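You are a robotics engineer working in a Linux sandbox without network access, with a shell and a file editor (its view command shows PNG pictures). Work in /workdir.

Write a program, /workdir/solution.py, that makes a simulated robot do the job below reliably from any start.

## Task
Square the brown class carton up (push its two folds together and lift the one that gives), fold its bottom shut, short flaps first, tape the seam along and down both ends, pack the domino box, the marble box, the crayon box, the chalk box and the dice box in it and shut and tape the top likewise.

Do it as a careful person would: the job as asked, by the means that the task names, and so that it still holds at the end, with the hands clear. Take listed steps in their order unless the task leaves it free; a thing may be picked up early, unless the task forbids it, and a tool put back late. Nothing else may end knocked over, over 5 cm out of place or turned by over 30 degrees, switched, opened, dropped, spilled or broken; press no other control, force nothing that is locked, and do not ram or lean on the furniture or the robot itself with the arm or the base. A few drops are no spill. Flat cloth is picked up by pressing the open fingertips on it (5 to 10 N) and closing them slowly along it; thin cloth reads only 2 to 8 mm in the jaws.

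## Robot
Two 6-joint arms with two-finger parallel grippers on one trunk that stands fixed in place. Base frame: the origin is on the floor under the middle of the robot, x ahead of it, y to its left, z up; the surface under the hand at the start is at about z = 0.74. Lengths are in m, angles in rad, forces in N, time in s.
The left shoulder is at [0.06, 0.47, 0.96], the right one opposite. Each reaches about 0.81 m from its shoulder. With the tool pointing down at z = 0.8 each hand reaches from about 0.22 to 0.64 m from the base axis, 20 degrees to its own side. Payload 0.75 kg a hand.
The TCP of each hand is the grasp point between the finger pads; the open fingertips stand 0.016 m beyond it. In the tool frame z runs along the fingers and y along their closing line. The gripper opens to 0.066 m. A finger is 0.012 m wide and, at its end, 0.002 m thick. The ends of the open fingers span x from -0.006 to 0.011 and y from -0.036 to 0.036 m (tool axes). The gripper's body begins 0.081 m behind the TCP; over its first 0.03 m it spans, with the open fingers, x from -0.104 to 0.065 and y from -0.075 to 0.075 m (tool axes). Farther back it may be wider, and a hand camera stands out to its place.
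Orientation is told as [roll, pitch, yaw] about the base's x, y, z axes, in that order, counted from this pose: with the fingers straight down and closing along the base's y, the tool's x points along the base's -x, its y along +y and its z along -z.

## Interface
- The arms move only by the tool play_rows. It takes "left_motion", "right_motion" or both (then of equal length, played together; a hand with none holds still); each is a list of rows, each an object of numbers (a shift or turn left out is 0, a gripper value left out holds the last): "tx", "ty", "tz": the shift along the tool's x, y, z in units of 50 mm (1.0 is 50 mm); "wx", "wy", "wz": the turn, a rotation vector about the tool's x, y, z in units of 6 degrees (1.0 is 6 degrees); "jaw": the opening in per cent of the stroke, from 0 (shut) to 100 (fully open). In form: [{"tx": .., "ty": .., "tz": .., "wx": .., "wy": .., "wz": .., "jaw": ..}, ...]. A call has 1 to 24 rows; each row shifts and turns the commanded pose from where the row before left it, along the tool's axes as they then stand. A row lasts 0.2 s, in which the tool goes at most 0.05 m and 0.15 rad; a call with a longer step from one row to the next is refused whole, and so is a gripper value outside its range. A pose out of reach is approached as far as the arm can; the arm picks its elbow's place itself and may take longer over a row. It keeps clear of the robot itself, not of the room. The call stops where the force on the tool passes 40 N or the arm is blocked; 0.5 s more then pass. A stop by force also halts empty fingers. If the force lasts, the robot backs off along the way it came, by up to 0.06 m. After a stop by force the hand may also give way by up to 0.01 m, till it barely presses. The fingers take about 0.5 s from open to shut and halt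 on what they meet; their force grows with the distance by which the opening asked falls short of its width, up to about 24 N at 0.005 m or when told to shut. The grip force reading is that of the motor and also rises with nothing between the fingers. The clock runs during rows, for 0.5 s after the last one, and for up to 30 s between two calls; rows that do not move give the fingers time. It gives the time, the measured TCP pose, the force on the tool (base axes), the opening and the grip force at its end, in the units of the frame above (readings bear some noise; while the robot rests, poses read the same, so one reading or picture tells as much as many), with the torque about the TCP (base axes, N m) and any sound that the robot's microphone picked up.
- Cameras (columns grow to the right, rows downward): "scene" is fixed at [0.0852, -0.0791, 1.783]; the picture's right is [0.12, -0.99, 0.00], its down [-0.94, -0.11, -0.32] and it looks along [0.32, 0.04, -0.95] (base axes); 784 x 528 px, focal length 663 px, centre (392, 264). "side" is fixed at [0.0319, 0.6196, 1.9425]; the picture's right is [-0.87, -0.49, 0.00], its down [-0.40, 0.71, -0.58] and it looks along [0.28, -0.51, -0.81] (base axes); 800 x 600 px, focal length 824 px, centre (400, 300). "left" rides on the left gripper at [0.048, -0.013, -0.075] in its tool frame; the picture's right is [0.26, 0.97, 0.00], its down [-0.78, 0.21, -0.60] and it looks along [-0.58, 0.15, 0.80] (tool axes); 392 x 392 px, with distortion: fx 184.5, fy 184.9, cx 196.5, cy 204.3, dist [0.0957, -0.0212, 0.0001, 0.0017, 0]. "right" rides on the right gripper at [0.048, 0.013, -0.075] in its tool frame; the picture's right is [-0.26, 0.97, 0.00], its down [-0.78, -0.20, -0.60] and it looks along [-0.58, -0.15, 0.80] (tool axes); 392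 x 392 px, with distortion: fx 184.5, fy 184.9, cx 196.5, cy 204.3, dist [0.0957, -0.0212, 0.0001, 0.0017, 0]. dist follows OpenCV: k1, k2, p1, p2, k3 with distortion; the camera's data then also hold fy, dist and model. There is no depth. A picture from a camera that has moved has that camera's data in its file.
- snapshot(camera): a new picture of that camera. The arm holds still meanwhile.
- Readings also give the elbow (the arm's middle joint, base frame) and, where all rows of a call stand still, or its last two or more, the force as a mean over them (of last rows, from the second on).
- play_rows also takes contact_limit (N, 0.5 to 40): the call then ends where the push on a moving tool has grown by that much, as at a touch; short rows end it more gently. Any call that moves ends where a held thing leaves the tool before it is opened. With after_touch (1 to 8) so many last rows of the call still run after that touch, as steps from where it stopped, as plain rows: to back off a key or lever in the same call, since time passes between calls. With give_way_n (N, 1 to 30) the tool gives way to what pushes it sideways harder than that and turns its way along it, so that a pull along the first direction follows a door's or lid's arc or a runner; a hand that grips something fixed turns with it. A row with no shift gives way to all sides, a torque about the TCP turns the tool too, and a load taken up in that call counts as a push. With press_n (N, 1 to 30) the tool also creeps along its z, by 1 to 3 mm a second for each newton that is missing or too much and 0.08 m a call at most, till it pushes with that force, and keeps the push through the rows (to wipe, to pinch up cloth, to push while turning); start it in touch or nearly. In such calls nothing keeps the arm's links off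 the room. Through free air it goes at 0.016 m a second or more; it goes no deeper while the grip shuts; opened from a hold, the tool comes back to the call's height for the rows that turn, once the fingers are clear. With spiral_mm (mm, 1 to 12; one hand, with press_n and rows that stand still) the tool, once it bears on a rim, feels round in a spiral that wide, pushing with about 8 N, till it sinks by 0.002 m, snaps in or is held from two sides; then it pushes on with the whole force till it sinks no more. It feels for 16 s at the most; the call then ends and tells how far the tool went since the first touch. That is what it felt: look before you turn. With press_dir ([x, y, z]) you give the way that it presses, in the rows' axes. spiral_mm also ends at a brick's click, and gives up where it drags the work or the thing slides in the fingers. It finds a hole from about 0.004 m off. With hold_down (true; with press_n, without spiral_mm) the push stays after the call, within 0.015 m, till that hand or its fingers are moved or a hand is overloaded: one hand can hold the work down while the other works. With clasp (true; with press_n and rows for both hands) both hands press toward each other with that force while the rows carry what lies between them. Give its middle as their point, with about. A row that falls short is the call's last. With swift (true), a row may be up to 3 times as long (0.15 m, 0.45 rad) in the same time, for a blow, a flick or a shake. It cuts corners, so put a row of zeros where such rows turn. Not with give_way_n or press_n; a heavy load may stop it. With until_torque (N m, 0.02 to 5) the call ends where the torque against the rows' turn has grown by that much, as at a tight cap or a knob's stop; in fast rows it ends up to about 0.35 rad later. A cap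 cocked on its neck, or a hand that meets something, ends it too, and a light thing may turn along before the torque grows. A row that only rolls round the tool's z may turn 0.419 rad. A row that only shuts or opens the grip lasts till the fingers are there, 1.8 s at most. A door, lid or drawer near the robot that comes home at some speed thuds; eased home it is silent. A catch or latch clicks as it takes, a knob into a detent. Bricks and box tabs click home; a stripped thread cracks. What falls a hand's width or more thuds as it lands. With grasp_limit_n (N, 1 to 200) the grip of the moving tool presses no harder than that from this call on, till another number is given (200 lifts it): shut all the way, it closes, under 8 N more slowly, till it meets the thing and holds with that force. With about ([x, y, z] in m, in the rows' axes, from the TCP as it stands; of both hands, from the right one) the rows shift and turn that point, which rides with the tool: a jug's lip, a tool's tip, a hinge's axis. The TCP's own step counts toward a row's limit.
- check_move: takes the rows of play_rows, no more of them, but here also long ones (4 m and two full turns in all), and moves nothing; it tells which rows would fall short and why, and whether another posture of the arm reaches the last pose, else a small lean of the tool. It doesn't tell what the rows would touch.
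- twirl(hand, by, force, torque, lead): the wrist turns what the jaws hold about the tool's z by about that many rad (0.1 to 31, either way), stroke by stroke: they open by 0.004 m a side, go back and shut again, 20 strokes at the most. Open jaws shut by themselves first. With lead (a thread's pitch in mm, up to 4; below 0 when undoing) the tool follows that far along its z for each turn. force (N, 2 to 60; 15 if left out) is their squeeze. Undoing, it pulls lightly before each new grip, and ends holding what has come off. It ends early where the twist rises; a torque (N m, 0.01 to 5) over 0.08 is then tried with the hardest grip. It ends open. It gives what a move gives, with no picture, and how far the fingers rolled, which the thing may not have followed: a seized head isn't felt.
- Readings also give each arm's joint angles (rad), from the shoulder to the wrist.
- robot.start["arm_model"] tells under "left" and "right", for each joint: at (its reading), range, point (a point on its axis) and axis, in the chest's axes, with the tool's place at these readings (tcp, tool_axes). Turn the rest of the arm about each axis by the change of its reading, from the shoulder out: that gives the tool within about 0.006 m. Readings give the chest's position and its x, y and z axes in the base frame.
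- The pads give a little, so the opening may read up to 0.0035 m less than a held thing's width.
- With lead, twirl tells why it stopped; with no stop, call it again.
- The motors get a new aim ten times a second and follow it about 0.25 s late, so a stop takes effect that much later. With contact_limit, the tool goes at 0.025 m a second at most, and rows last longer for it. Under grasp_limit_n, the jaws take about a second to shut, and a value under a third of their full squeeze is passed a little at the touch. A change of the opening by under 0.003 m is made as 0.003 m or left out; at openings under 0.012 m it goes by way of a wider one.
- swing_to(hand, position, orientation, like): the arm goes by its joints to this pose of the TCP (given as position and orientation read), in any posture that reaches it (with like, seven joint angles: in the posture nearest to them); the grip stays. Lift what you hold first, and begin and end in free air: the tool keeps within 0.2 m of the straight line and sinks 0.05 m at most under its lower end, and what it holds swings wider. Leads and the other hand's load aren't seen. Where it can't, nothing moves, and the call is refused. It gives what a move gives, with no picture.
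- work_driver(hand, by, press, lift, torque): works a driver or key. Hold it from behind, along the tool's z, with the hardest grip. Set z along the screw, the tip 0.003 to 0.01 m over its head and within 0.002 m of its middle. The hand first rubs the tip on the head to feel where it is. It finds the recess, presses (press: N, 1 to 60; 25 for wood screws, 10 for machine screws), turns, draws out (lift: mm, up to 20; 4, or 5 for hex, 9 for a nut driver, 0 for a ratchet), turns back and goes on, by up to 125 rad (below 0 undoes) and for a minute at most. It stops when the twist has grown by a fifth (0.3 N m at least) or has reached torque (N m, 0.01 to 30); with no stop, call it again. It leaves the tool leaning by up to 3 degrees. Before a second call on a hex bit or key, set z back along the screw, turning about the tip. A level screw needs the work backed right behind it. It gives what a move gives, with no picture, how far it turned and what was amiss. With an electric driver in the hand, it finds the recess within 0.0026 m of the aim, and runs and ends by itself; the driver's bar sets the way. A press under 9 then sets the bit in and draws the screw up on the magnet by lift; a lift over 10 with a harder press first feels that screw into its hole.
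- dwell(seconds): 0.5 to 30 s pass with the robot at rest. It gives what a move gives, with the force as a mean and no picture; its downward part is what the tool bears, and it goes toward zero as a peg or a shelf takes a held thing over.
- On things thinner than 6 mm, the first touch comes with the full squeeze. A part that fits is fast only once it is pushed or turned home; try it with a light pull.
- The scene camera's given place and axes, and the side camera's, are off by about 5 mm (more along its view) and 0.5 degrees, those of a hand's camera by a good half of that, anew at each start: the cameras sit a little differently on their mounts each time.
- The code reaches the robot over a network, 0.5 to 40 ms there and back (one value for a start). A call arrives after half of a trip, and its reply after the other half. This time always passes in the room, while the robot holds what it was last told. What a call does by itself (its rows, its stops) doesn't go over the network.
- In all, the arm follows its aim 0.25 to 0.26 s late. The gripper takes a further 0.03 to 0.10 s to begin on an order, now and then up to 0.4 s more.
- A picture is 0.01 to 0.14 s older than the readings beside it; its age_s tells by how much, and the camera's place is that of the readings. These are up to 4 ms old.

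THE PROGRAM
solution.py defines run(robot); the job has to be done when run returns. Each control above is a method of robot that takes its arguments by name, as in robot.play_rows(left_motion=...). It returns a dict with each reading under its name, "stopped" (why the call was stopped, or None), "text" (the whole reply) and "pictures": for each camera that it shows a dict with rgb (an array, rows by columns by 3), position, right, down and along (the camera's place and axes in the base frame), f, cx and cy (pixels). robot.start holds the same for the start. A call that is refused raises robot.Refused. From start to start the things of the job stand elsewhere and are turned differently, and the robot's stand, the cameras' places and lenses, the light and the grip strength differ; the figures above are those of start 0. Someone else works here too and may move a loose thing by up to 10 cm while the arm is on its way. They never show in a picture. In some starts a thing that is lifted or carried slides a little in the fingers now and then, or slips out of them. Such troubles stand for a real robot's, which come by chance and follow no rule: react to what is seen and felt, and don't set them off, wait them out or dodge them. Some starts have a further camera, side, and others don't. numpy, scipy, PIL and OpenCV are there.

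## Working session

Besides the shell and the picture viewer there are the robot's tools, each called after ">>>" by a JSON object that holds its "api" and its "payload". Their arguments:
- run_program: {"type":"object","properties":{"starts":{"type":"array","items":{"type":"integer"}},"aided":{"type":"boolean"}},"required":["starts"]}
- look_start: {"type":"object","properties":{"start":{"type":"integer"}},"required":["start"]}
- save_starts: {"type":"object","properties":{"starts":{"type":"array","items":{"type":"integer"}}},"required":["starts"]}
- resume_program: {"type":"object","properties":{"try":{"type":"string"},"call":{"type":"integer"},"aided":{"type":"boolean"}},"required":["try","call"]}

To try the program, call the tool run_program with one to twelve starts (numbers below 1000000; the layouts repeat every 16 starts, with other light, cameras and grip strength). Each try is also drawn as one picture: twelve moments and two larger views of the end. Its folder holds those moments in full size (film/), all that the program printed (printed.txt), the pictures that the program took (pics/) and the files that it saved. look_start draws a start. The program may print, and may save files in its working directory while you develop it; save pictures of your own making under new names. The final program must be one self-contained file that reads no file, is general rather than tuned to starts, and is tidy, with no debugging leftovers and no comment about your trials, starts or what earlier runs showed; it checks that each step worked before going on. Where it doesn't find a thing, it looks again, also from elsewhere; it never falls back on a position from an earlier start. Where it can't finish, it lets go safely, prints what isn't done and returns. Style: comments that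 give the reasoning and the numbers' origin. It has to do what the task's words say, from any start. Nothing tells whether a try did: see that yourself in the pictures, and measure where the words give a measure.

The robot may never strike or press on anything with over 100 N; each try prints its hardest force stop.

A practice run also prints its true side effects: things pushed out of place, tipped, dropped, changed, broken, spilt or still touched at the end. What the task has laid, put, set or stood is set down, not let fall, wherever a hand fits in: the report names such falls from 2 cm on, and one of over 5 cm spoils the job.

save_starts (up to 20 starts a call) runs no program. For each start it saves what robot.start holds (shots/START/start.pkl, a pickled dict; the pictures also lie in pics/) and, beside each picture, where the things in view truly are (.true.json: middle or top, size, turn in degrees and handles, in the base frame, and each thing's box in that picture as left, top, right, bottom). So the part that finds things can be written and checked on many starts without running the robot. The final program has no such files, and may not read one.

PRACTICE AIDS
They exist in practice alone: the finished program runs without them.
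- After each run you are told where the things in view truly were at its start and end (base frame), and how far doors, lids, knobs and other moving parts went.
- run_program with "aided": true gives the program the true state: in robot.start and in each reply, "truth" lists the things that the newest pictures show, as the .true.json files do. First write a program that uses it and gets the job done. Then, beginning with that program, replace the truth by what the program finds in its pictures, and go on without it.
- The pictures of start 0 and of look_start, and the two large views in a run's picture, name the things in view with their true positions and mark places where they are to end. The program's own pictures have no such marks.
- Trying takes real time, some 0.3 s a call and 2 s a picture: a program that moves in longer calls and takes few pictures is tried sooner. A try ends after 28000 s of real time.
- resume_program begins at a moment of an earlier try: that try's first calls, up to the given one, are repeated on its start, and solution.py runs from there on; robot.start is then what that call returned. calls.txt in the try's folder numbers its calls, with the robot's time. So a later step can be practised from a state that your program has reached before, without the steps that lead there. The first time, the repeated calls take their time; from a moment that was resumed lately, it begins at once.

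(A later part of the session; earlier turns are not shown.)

```bash
cd /workdir; wc src/*; cat src/35_tape.py
```

```text
    10     47    334 src/00_head.py
   374   2285  17690 src/10_arms.py
   213   1409   9856 src/20_things.py
   184   1488   9647 src/30_poses.py
   405   2919  23968 src/32_eyes.py
   206   1409  10848 src/35_tape.py
   969   5572  52426 src/40_job.py
  2361  15129 124769 total


# ---------------------------------------------------------------- taping
class Miss(Snag):
    """The roller is not on the face that it was sent to."""


@dataclass
class Face:
    """A face of the carton that takes tape, in the carton's (u, n, z). The tilt is one at which the roller alone
    touches it. The tape takes from about 5 N on: the soft arm has to be sent in by the squeeze for that, and then
    reads the push. Under that load it gives way across the seam by the drift, and along it by the sink."""
    origin: np.ndarray
    along: np.ndarray
    out: np.ndarray
    tilt: float
    squeeze: float
    push: float
    drift: float
    sink: float

    def place(self, along, side, off):
        return self.origin + along * self.along + side * Y + (ROLLER_RADIUS + off) * self.out


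TOP = Face(np.zeros(3), X, Z, tilt=66, squeeze=0.024, push=9, drift=0.006, sink=0)
END = Face(LENGTH / 2 * X, Z, X, tilt=144, squeeze=0.023, push=11.5, drift=-0.002, sink=0.009)
RIP_EVERY = 0.02       # the reel is heard each time that this much tape has been laid on the seam


def gun_room(carton, face, along):
    return reach('right', [holding(gun_pose(carton, face.place(along, 0, 0.03), min(face.tilt, 135)))])


class Taper:
    """Rolls tape onto the seam. The roller is 0.2 m from the fingers and so up to 0.02 m from where it is read,
    while the tape takes only within 0.013 m of the seam. So it goes by ear: the reel rips only while tape is laid.
    The roller is never steered under load, for 2 N across it turn the gun in the fingers."""

    def __init__(self, arms, carton):
        self.arms, self.carton = arms, carton
        self.top, self.handle = replace(TOP), arms.width('right')
        self.place, self.tilt = np.array([0.07, 0, 0.1]), self.top.tilt       # where the roller is sent
        self.side = 0.011        # how far beside the seam the roller reads when it is on it
        self.level = 0.005       # and how high it reads when it is on the top
        self.ripped_at = np.inf  # where along the top the reel was last heard
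        self.sag = np.zeros(3)
        arms.travel({'right': holding(gun_pose(carton, self.place, self.tilt))})
        self.move([(np.array([0.07, 0, 0.075]), self.tilt)])
        self.sag = Z * (self.place - self.read())[2]

    def read(self):
        return (held(self.arms.pose('right'))[0] - self.carton.at(0)) @ turn(Z, self.carton.yaw)

    def move(self, stations, step=0.012):
        """Send the roller on straight lines through these (place, tilt)."""
        poses = []
        for place, tilt in stations:
            for part in np.linspace(0, 1, 2 + int(abs(tilt - self.tilt) / 8))[1:]:
                # Beyond the right end the arm is at full stretch; with the gun less steep the hand stays nearer.
                choice = [holding(gun_pose(self.carton, self.place + part * (place - self.place), self.tilt + part * (tilt - self.tilt) - less))
                          for less in range(0, 31, 2)]
                poses.append(roomiest(choice, lambda pose, floor: reach('right', [pose]), 'move the gun', 0.03 if tilt > 90 else 0.005, -np.inf))
            self.place, self.tilt = place, tilt
        self.arms.follow({'right': poses}, step=step)

    def fly(self, *stations, step=0.02):
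        """Through free air by these (u, z, tilt), reckoned from the top as it was felt."""
        self.move([(np.array([u, self.side, z + self.level]) + self.sag, tilt) for u, z, tilt in stations], step)

    def rips(self):
        count, self.arms.sounds = self.arms.sounds.count('rip'), []
        if count:
            self.ripped_at = self.read()[0]
        return count

    def force(self, direction):
        return self.arms.force('right') @ turn(Z, self.carton.yaw) @ direction

    def pried(self):
        """From 7 N or so on, the gun levers the fingers apart, and would next turn in them."""
        return self.arms.width('right') > self.handle + 0.001

    def press_on(self, face, along, side, hover=0.015):
        """Returns how far beside `side` the roller has come to bear."""
        goal = face.place(along + face.sink, side - face.drift, hover) + self.level * Z
        self.move([(goal + self.sag, face.tilt)], step=0.02)
        self.handle = self.arms.width('right')
        for done in range(14):
            if (self.read() - face.place(along, side, 0)) @ face.out < -0.024:
                break       # it has missed the face, or the gun has turned in the fingers
            error = goal - self.read()
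            lack = face.squeeze - (self.read() + self.sag - self.place) @ face.out
            free, lack = lack > 0.7 * face.squeeze, min(lack, 0.002 * (face.push - self.force(face.out)))
            if lack < 0.003 or self.pried():
                beside = self.read()[1] - side
                face.drift += 0.6 * beside
                if face is self.top:
                    self.level = self.read()[2] - ROLLER_RADIUS
                return beside
            # It gets over the seam while it is still free. Along the seam it is put right only once: friction holds
            # the arm still at first, and further corrections would all come out together under the load.
            inward = min(lack, 0.014) if done > 2 or abs(error[1]) < 0.004 or not free else 0
            steer = 0.7 * free * error[1] * Y + (done == 0) * (error @ face.along) * face.along
            self.move([(self.place + steer - inward * face.out, face.tilt)])
        raise Miss('the roller does not meet the carton')

    def press_true(self, face, along, side, hover=0.015):
        if abs(self.press_on(face, along, side, hover)) > 0.005:
            self.lift(face)
            self.press_on(face, along, side, hover)

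    def lift(self, face):
        self.move([(self.place + (face.squeeze + 0.02) * face.out, face.tilt)])

    def roll(self, face, end, step):
        """Roll toward `end`. Yields where the roller is after each step, and whether it has run off an edge."""
        forth, track = np.sign(end - self.read() @ face.along) * face.along, [self.read()] * 2
        while (end * face.along - track[-1]) @ forth > 0:
            if (self.place - self.sag - track[-1]) @ forth > 0.05:
                raise Snag('the roller is caught')
            self.move([(self.place + step * forth, face.tilt)])
            track.append(self.read())
            yield track[-1] @ face.along, (track[-3] - track[-1]) @ face.out > 0.007

    def find_seam(self, near):
        """Dab the top in a row across the seam; the seam is in the middle of the dabs that take. The reel rips only
        on a new spot, so the row is staggered."""
        sides, taken = {}, []
        for index in sorted(range(-5, 6), key=abs):
            if not taken or index - 1 in taken or index + 1 in taken:
                self.rips()
                spot = max(np.clip(near, 0.0, 0.02) + np.array([-0.008, 0.04]), key=lambda spot: abs(spot + 0.008 - self.ripped_at))
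                self.press_on(self.top, spot, self.side + 0.008 * index)
                sides[index] = self.read()[1]
                if self.rips():
                    taken.append(index)
                note('   dab', spot, index, self.read(), index in taken)
                self.lift(self.top)
        if not taken:
            raise Snag('the tape does not take on the seam')
        self.side = np.mean([sides.get(end + step, sides[end]) for end, out in ((min(taken), -1), (max(taken), 1)) for step in (0, out)])

    def draw(self, start):
        """Lay tape on the top from `start` to the right edge. Where the reel falls silent the roller has left
        the seam: that is found anew, and the gap is done again."""
        for _ in range(4):
            self.press_true(self.top, start, self.side)
            self.ripped_at = start = self.read()[0]
            probe(self, 'top')
            whole = True
            for at, off_edge in self.roll(self.top, 0.17, 0.009):
                note('   top', at, self.read(), self.arms.sounds, off_edge, self.arms.force('right'))
                if off_edge and at < LENGTH / 2 - 0.02:
                    raise Snag('the gun has turned in the fingers')
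                if off_edge:
                    break
                self.rips()
                # There is more way between two rips while the gun leans into the stroke, and at the edge.
                whole = at - self.ripped_at < (2.6 if at > 0.09 or at - start < 0.05 else 1.8) * RIP_EVERY
                if not whole:
                    break
                if 0.085 < at < 0.095: probe(self, 'topend')
            self.lift(self.top)
            if whole:
                return
            start = max(start, self.ripped_at - 0.015)
            self.find_seam(start)
        raise Snag('the roller keeps leaving the seam')

    def roll_down(self, face, start, stop, side):
        """One stroke down the end; returns how often the reel was heard."""
        self.rips()
        self.press_true(face, start, side, 0.025)
        count = self.rips()
        note('   bite', face.squeeze, face.drift, self.read(), count, self.arms.force('right') @ turn(Z, self.carton.yaw), self.arms.width('right') * 10)
        probe(self, 'bite')
        for at, _ in self.roll(face, self.level + stop, 0.006):
            count += self.rips()
            note('   end', at, self.read(), count, self.arms.force('right') @ turn(Z, self.carton.yaw), self.arms.width('right') * 10)
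            if self.force(Z) > 2.5:       # on the wall, the gun's weight is read
                raise Miss('the roller rides on the edge')
            # The push falls off as the arm sinks, and is made up.
            if self.force(X) < 6 and not self.pried():
                self.place = self.place - 0.0015 * face.out
        probe(self, 'foot')
        return count

    def end(self, start, stop):
        """Tape the upper half of the right end from the edge downward; the lower half takes the other side's tape.
        Under the load the gun rocks, so that the roller is some 6 mm lower than it reads. A stroke that takes
        rips three times or so; until one does, they are tried harder and to either side."""
        heard = 0
        for aside, harder in (0, 0), (0.012, 1), (-0.002, 1), (-0.014, 1), (0.005, 2):
            face, count = replace(END, squeeze=END.squeeze + 0.003 * harder, push=END.push + harder), 0
            self.fly((0.17, 0.05, 95))
            try:
                count = self.roll_down(face, start, stop, self.side + aside)
            except Miss:
                note('   missed', self.read())
                start -= 0.006
            self.lift(face)
            self.fly((0.175, -0.015, 112), step=0.004)      # near full stretch, the shoulder lifts the gun only slowly
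            heard += count
            if count >= 3 or count == 2 < heard:
                return
```

```bash
cd /workdir; cat src/00_head.py src/20_things.py src/30_poses.py
```

```text
"""Square up a carton, shut and tape its bottom, pack five boxes in it, and shut and tape its top."""
import itertools
from dataclasses import dataclass, field, replace
from functools import cached_property, partial

import cv2
import numpy as np
from scipy.optimize import least_squares
from scipy.spatial.transform import Rotation



# ---------------------------------------------------------------- the things of the job
# The carton, between the middles of its walls; its flaps are a little shorter than half its width.
LENGTH, WIDTH, WALL, FLAP = 0.243, 0.174, 0.101, 0.083
RIM_ON_FLAPS = TABLE + FLAP + WALL + 0.003     # height of the upper hinges while it stands on its lower flaps
RIM_ON_BOTTOM = TABLE + WALL + 0.005           # and while it stands on its shut bottom
FLOOR = TABLE + 0.009                         # the shut bottom is two layers of card
ENDS, SIDES = ('left', 'right'), ('near', 'far')
# What shows of it as it lies flat (the short flaps, the long flaps, the walls): from and to along it, half depth, height at left.
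FLAT_FACES = (-0.118, 0.051, 0.135, 0.008), (0.051, 0.289, 0.1375, 0.014), (-0.1215, 0.293, 0.05, 0.009)
BOXES = {'domino': (0.115, 0.05, 0.036), 'marble': (0.075, 0.054, 0.038), 'crayon': (0.095, 0.055, 0.028),
         'chalk': (0.088, 0.052, 0.026), 'dice': (0.07, 0.044, 0.032)}
BOARD = (0.24, 0.26, 0.009)


@dataclass
class Block:
    """Something that stands on the table; `top` is the middle of its top face."""
    top: np.ndarray
    yaw: float
    length: float
    width: float
    height: float = 0.0

    def shape(self):
        return [cuboid(self.top - Z * self.height / 2, self.yaw, (self.length, self.width, self.height))]

    def footprint(self):
        return outline(self.shape()[0][[0, 2, 6, 4]], 5)

    def distance(self, points):
        local = (points - self.top) @ turn(Z, self.yaw)
        out = np.column_stack([np.abs(local[:, :2]) - (self.length / 2, self.width / 2), local[:, 2]])
        return (np.linalg.norm(np.maximum(out, 0), axis=1) + np.minimum(out.max(axis=1), 0)).min()


# The work stays between the deck that the arms stand on and the distance at which they no longer reach the table.
BOUNDS = {'deck': Block(np.array([0.0, 0.0, 0.835]), 0, 0.4, 2), 'beyond': Block(np.array([0.84, 0.0, 1.1]), 0, 0.4, 2)}


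def outline(corners, count=10):
    """Points along the edges of a polygon."""
    corners = np.asarray(corners)
    return np.concatenate(np.linspace(corners, np.roll(corners, 1, axis=0), count, endpoint=False))


@dataclass
class Blank:
    """The carton as it lies: flat, or opened to a tube by `corner`. `middle` is the middle of the long wall on
    the table, u runs along that wall to the right fold, and `ahead` from the bottom flaps to the top flaps."""
    middle: np.ndarray
    yaw: float
    corner: float = 0.0

    @property
    def u(self):
        return way(self.yaw)

    @property
    def ahead(self):
        return way(self.yaw + 90)

    def at(self, u, ahead=0.0, z=0.0):
        return self.middle + u * self.u + ahead * self.ahead + Z * (TABLE + z)

    def footprint(self):
        left, right, deep = -LENGTH / 2, LENGTH / 2 + WIDTH, WALL / 2 + FLAP
        return outline([self.at(left, -deep), self.at(right, -deep), self.at(right, deep), self.at(left, deep)], 16)

    def shape(self):
        if self.corner == 0:
            return [np.array([self.at(u, side * deep, z) for u, z in ((left, low), (right, 0.014)) for side in (-1, 1)])
                    for left, right, deep, low in FLAT_FACES]
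        return [np.array([self.at(end * LENGTH / 2 + up * cos(self.corner), side * (WALL / 2 + FLAP + 0.002), 0.003 + up * sin(self.corner))
                          for end in (-1, 1) for up in (0, WIDTH) for side in (-1, 1)])]


@dataclass
class Carton:
    """The carton as it stands. u runs from its left end to its right end, n from its near side to its far side.
    `flaps` holds how far each upper flap leans in from upright."""
    middle: np.ndarray
    yaw: float
    rim: float
    corner: float = 90.0
    flaps: dict = field(default_factory=lambda: dict.fromkeys(ENDS + SIDES, 0.0))

    @property
    def u(self):
        return way(self.yaw)

    @property
    def n(self):
        return way(self.yaw + 90)

    def at(self, u, n=0.0, z=0.0):
        return self.middle + u * self.u + n * self.n + Z * (self.rim + z)

    def hinge(self, wall):
        """The middle of a flap's hinge, the way out of the carton there and the hinge's direction."""
        across, sign = way(self.yaw + self.corner), 1 if wall in ('right', 'far') else -1
        if wall in ENDS:      # the short flaps hang a card's thickness lower, to go under the long ones
            return self.at(sign * LENGTH / 2, z=-0.004), sign * np.cross(across, Z), across
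        return self.at(0) + sign * WIDTH / 2 * across, sign * self.n, self.u

    def on_flap(self, wall, angle, radius, along=0.0, off=0.0):
        """A point of a flap bent in by `angle`, lifted off its outer face by `off`."""
        hinge, out, axis = self.hinge(wall)
        return hinge + along * axis + radius * (Z * cos(angle) - out * sin(angle)) + off * (out * cos(angle) + Z * sin(angle))

    def corners(self):
        across = WIDTH / 2 * way(self.yaw + self.corner)
        return np.array([self.at(u * LENGTH / 2) + n * across for u, n in ((-1, -1), (1, -1), (1, 1), (-1, 1))])

    def edge(self, wall, radius):
        """The line across an upper flap at this distance from its hinge."""
        half = (WIDTH if wall in ENDS else LENGTH) / 2 - 0.003
        return self.on_flap(wall, self.flaps[wall], radius) + np.outer((-half, half), self.hinge(wall)[2])

    def shape(self):
        """Each wall down to the table, the upper flaps, and the bottom once that is shut."""
        upper = self.corners()
        lower = upper + Z * (TABLE - self.rim)
        walls = [np.array([upper[i], upper[i - 1], lower[i], lower[i - 1]]) for i in range(4)]
        flaps = [np.vstack([self.edge(wall, 0), self.edge(wall, FLAP)]) for wall in self.flaps]
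        return walls + flaps + [lower] * (self.rim < RIM_ON_FLAPS - 0.04)

    def pose(self):
        return self.at(0, z=-WALL / 2), turn(Z, self.yaw)

    def edge_toward(self, direction, height):
        """The upright edge that lies most nearly this way, in the axes of the pose."""
        local = direction @ turn(Z, self.yaw)
        return np.array([np.copysign(LENGTH / 2, local[0]), np.copysign(WIDTH / 2, local[1]), height])

    def footprint(self):
        return outline(self.corners() + Z * (TABLE - self.rim))

    def block(self):
        """The room that it takes with its flaps up and spread."""
        return Block(self.at(0, z=FLAP), self.yaw, LENGTH + 0.02, WIDTH + 0.05)

    def holds(self, place):
        return all(np.abs((place - self.middle) @ turn(Z, self.yaw))[:2] < (LENGTH / 2, WIDTH / 2))

    def folded(self, angle, *walls):
        return replace(self, flaps={**self.flaps, **dict.fromkeys(walls, angle)})

    def toward(self, goal, part):
        def mix(a, b):
            return a + part * (b - a)
        return Carton(mix(self.middle, goal.middle), mix(self.yaw, goal.yaw), mix(self.rim, goal.rim),
                      mix(self.corner, goal.corner), {wall: mix(self.flaps[wall], goal.flaps[wall]) for wall in goal.flaps})

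    def nearby(self, reach=0.06, swing=20):
        """This carton at places around its own, the nearest first."""
        shifts, turns = np.arange(-reach, reach + 0.001, 0.01), np.arange(-swing, swing + 1, 5)
        grid = sorted(itertools.product(shifts, shifts, turns), key=lambda g: np.hypot(g[0], g[1]) + abs(g[2]) / 500)
        return (replace(self, middle=self.middle + (x, y, 0), yaw=self.yaw + yaw) for x, y, yaw in grid)


def half_turned(carton):
    """The same shut carton with its ends' names swapped."""
    return replace(carton, yaw=carton.yaw - 180)


# The tape gun in its own axes (along the handle to the head, to the reel's side, across), from its roller's middle.
GUN_HANDLE, GUN_REEL = np.array([-0.235, 0.034, 0.0]), np.array([-0.106, 0.058, 0.0])
GUN_THICK, REEL_RADIUS, ROLLER_RADIUS = 0.058, 0.053, 0.013
# The hand takes the handle close behind the reel, leaning back so that its body clears the reel.
GUN_GRIP, GUN_GRIP_AXES = GUN_HANDLE + (0.038, 0.0, -0.01), frame(lean(-X, 46), X)


@dataclass
class Gun:
    """The tape gun as it lies: on its side with the reel up (1), or after a fall with the reel down (-1) or on edge (0)."""
    handle: np.ndarray
    yaw: float
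    side: int = 1

    def pose(self):
        """Unless it lies on its frame, it rests on the reel and on the tail of the handle."""
        axes = turn(Z, self.yaw) @ turn(Y, -5 * (self.side < 1)) @ turn(X, 90 * (1 - self.side))
        return self.handle - 0.009 * Z * (self.side < 1) - axes @ GUN_HANDLE, axes

    def shape(self):
        """The handle, and what shows of the reel: its hub, the third of that which the frame leaves free, or the tape."""
        reel = {1: 0.037 * CIRCLE + 0.027 * Z, -1: 0.037 * CIRCLE[1:6] - 0.027 * Z,
                0: np.vstack([REEL_RADIUS * CIRCLE + z * Z for z in (-0.024, 0.024)])}[self.side]
        roller, axes = self.pose()
        return [roller + part @ axes.T for part in (cuboid(GUN_HANDLE + 0.005 * X, 0, (0.13, 0.022, 0.028)), GUN_REEL + reel)]

    def near(self, other, distance, angle):
        return (self.side == other.side and np.linalg.norm(self.handle - other.handle) < distance
                and abs(near_angle(self.yaw - other.yaw, 0)) < angle)

    def blocks(self):
        roller, axes = self.pose()
        top = Z * GUN_THICK / 2
        return {'gun': Block(roller + axes @ (-0.145, 0.02, 0) + top, self.yaw, 0.31, 0.05, GUN_THICK),
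                'reel': Block(roller + axes @ GUN_REEL + top, self.yaw, 2 * REEL_RADIUS, 2 * REEL_RADIUS, GUN_THICK)}


def holding(gun_pose):
    """The pose of the hand that holds the gun in this pose."""
    return gun_pose[0] + gun_pose[1] @ GUN_GRIP, gun_pose[1] @ GUN_GRIP_AXES


def held(hand_pose):
    """The pose of the gun that the hand holds in this pose."""
    axes = hand_pose[1] @ GUN_GRIP_AXES.T
    return hand_pose[0] - axes @ GUN_GRIP, axes


# ---------------------------------------------------------------- where the hands go
PARKED = {'left': (np.array([0.22, 0.55, 1.12]), TOOL_DOWN), 'right': (np.array([0.22, -0.62, 1.12]), TOOL_DOWN)}
ROOM = 0.025         # room that is enough, in reach and around things: more than the arms' and cameras' errors
FINGER = STROKE / 2


def roomiest(options, room, what, enough=ROOM, least=0.0):
    """The first option that leaves enough room, or else the one that leaves most."""
    best, most = None, least
    for option in options:
        found = room(option, most)
        if found >= enough:
            return option
        if found > most:
            best, most = option, found
    if best is None:
        raise Snag(f'there is no room to {what}')
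    return best


def least_of(rooms, floor):
    """The least of some rooms, which are worked out only while the result can still beat `floor`."""
    least = np.inf
    for room in rooms:
        least = min(least, room)
        if least <= floor:
            break
    return least


def stop_pose(blank, ahead, corner=0):
    """Shut fingers on the table at the left fold. As the wall there rises they climb it and then lean back, so
    that the hand clears both the wall and the goods behind it."""
    z = 0.055 * np.clip((corner - 30) / 35, 0, 1)
    point = blank.at(-LENGTH / 2 - 0.012 + z * cos(corner) / sin(max(corner, 30)), ahead, z)
    return tip_at(point, frame(lean(-blank.u, max(20, corner - 52)), -blank.ahead))


def lifter_pose(blank, corner, radius=WIDTH):
    """Open fingers side by side at the right fold, which rises on an arc as the carton opens to `corner`."""
    point = blank.at(LENGTH / 2 + radius * cos(corner) + 0.018, z=radius * sin(corner))
    return tip_at(point, frame(lean(blank.u, 15), blank.u))


def pinch_pose(carton, side, along, tilt, angle):
    """Fingers astride a long flap that stands at `angle`, the hand tilted in its plane toward the right end."""
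    point = carton.on_flap(side, angle, FLAP - 0.02, along)
    up = unit(point - carton.on_flap(side, angle, 0, along))
    return point, frame(-up * cos(tilt) - carton.u * sin(tilt), -carton.u)


def haul_poses(carton):
    """Each hand holds a long flap toward its own shoulder. The left one has to lean, and stays 2 cm over the short flap."""
    return {'left': pinch_pose(carton, 'far', -0.06, -42, carton.flaps['far']),
            'right': pinch_pose(carton, 'near', 0.085, 5, carton.flaps['near'])}


def end_pusher_pose(carton, end, angle):
    """The fingertips of the hand of that end behind its short flap."""
    body = lean(-carton.u, 40) if end == 'left' else lean(carton.u, 5)
    return tip_at(carton.on_flap(end, angle, 0.062, off=0.007), frame(body, -carton.u))


def span_pose(carton, z):
    """Open fingers that hold both short flaps down, leaning out of the way of the far flap and the left hand."""
    axes = frame(-Z - 0.4 * carton.u + 0.18 * carton.n, -carton.n)
    return tip_at(carton.at(-0.058, -0.012, z), axes, FINGER * np.sign(axes[:, 1] @ -carton.u))


def folder_pose(carton, angle):
    """The left hand's hold on the far flap, tilted so far that the hand passes the left end as it folds the flap."""
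    return pinch_pose(carton, 'far', -0.095, -67, angle)


def side_pusher_pose(carton, angle):
    """One open finger behind the near flap; the other passes over it and comes down on the far flap."""
    axes = turn(carton.u, 25 * np.clip(1 - angle / 85, 0, 1)) @ frame(lean(carton.u, 10), -carton.u)
    # While the flap is upright the push is level and tends to shove the carton, so it acts near the free edge.
    radius = np.interp(angle, (0, 35, 85), (0.066, 0.074, WIDTH / 2 - FINGER + 0.002))
    return tip_at(carton.on_flap('near', angle, radius, 0.015, 0.004), axes, FINGER * np.sign(axes[:, 1] @ -carton.n))


def straddle_pose(carton):
    """One finger on each long flap, with the seam between them, at the left end and leaning away from the gun."""
    return tip_at(carton.at(-0.09, z=0.001), frame(lean(-carton.u, 45), -carton.u))


def anchor_pose(carton, angle):
    """Shut fingers on the far flap, leaning away from the seam so that the other hand passes."""
    out = unit(carton.n - 0.7 * carton.u)
    return tip_at(carton.on_flap('far', angle, 0.056, -0.05, 0.001), frame(lean(out, 48), carton.n))


def end_viewing_pose(carton, skew):
    """Upright beyond the right end, with the camera, which looks in between the fingers, on the outside."""
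    return carton.at(LENGTH / 2 + 0.08, z=0.07), frame(-Z, way(carton.yaw + skew))


def box_grip(box, toward, pitch, camera, tilt=0):
    """Fingers across a box, their tips up to 19 mm under its top. The hand leans by `pitch` toward one end (1 or -1),
    which leaves the box level, and by `tilt` to the side. `camera` is 1 with the camera toward that end, or else -1."""
    along, depth = toward * way(box.yaw), min(0.019, box.height - 0.003 - FINGER * abs(sin(tilt)))
    return tip_at(box.top - depth * Z, turn(along, tilt) @ frame(lean(along, pitch), camera * along))


# Toward which end and which side of the carton each box goes. Boxes of like height lie side by side, so that the
# finger between them clears the first one's edge. There is no room left on the floor for the dice box.
SLOTS = {'domino': (-1, -1), 'marble': (-1, 1), 'crayon': (1, 1), 'chalk': (1, -1), 'dice': (1, 1)}
ALOFT = 0.15            # a box that is carried so high passes over the others even when it swings and the arm sags
PACKING_PITCH = 16      # the hand leans away from the carton's end by this, for its camera to pass the short flap


def slot(carton, name):
    """A box in its place in the carton: 12 mm from the end wall, or on the crayon box."""
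    (end, side), (length, width, height) = SLOTS[name], BOXES[name]
    u, n, floor = LENGTH / 2 - 0.014 - length / 2, 0.018 + width / 2, FLOOR
    if name == 'dice':
        u, n, floor = 0.052, 0.018 + BOXES['crayon'][1] / 2, FLOOR + BOXES['crayon'][2]
    return Block(carton.at(end * u, side * n, floor + height - carton.rim), carton.yaw, length, width, height)


def stowing(carton, name):
    """The hand's way from above the flaps to a box's place. Its fingers widen to 0.15 m, so that it can be upright only
    in the middle of the carton: as it sinks and moves out to the wall, it rolls about the box's inner lower edge."""
    (end, side), box = SLOTS[name], slot(carton, name)
    point, axes = box_grip(box, -end, PACKING_PITCH, -1)
    edge, poses = box.top - box.height * Z - side * box.width / 2 * carton.n, []
    for height, tilt, inward in (0.215, 2, 1), (0.11, 4, 0.8), (0.07, 12, 0.4), (0.045, 18, 0.12), (0, 21, 0):
        roll = turn(carton.u, side * tilt * (0.75 if name == 'dice' else 1))
        away = inward * (0.3 * level(carton.middle - box.top) + 0.7 * (carton.middle - box.top) @ carton.n * carton.n)
        poses.append((edge + roll @ (point - edge) + away + Z * max(0, FLOOR + height - edge[2], 0.4 * height), roll @ axes))
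    return poses


@dataclass
class Clasp:
    """Open fingers round an upright edge of the carton, which centres itself between them; on a flat wall they would
    slip. `edge` is the place held, in the carton's own axes. The hand's body stands up from the level by `pitch`, with
    the camera above (1) or below (-1), and turns toward its own shoulder by up to `give`."""
    hand: str
    edge: np.ndarray
    pitch: float
    camera: int
    give: float = 0.0

    @property
    def out(self):
        return unit(level(self.edge))

    def pose(self, box, squeeze):
        middle, axes = box
        split = unit(np.sign(level(self.edge)))
        skew = np.clip(0.4 * near_angle(bearing(SHOULDER[self.hand] - middle - axes @ self.edge) - bearing(axes @ split), 0), -self.give, self.give)
        out = turn(Z, skew) @ split
        # As the carton rolls over, the pitch goes through zero, so that the hand's body is the upper part again.
        side, pitch = turn(out, -skew) @ Z, self.pitch * axes[2, 2]
        # The fingertips span a right angle, so their middle is half the opening from the edge (less their own width).
        tips = self.edge - turn(Z, -skew) @ split * (FINGER - 0.006) - self.out * squeeze
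        point, tool = tip_at(tips, frame(-out * cos(pitch) - side * sin(pitch), self.camera * side))
        return middle + axes @ point, axes @ tool


def tail_pose(gun, camera, pitch, slope=0, sweep=0):
    """Fingers on the tail of the gun, which turns between them as it is lifted to this slope. With a sweep of 1 its head
    stays where it is. The hand leans by `pitch` at first, and then so that the head hangs forward."""
    along, length = way(gun.yaw), 0.297
    point = level(gun.handle) + along * (sweep * length * (1 - cos(slope)) - 0.04)
    height = TABLE + 0.026 * cos(slope) + length * sin(slope)
    return point + height * Z, frame(lean(-along, np.interp(slope, (0, 90), (pitch, 25))), camera * (gun.side or 1) * along)


def tipping(gun, camera, pitch, roll):
    """Poses in which the hand has tipped the gun from its edge by this much, and by less and less."""
    (point, axes), along = tail_pose(gun, camera, pitch), way(gun.yaw)
    foot = level(point) + TABLE * Z + 0.025 * np.sign(roll) * np.cross(along, Z)
    return [(foot + turn(along, part) @ (point - foot), turn(along, part) @ axes) for part in np.linspace(roll, 0, 5)]


def gun_pose(carton, place, tilt):
    """The gun upright with its roller at place = (u, n, z), the handle raised by `tilt` from the left end."""
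    along = carton.u * cos(tilt) - Z * sin(tilt)
    return carton.at(*place), np.column_stack([along, np.cross(-carton.n, along), -carton.n])
```

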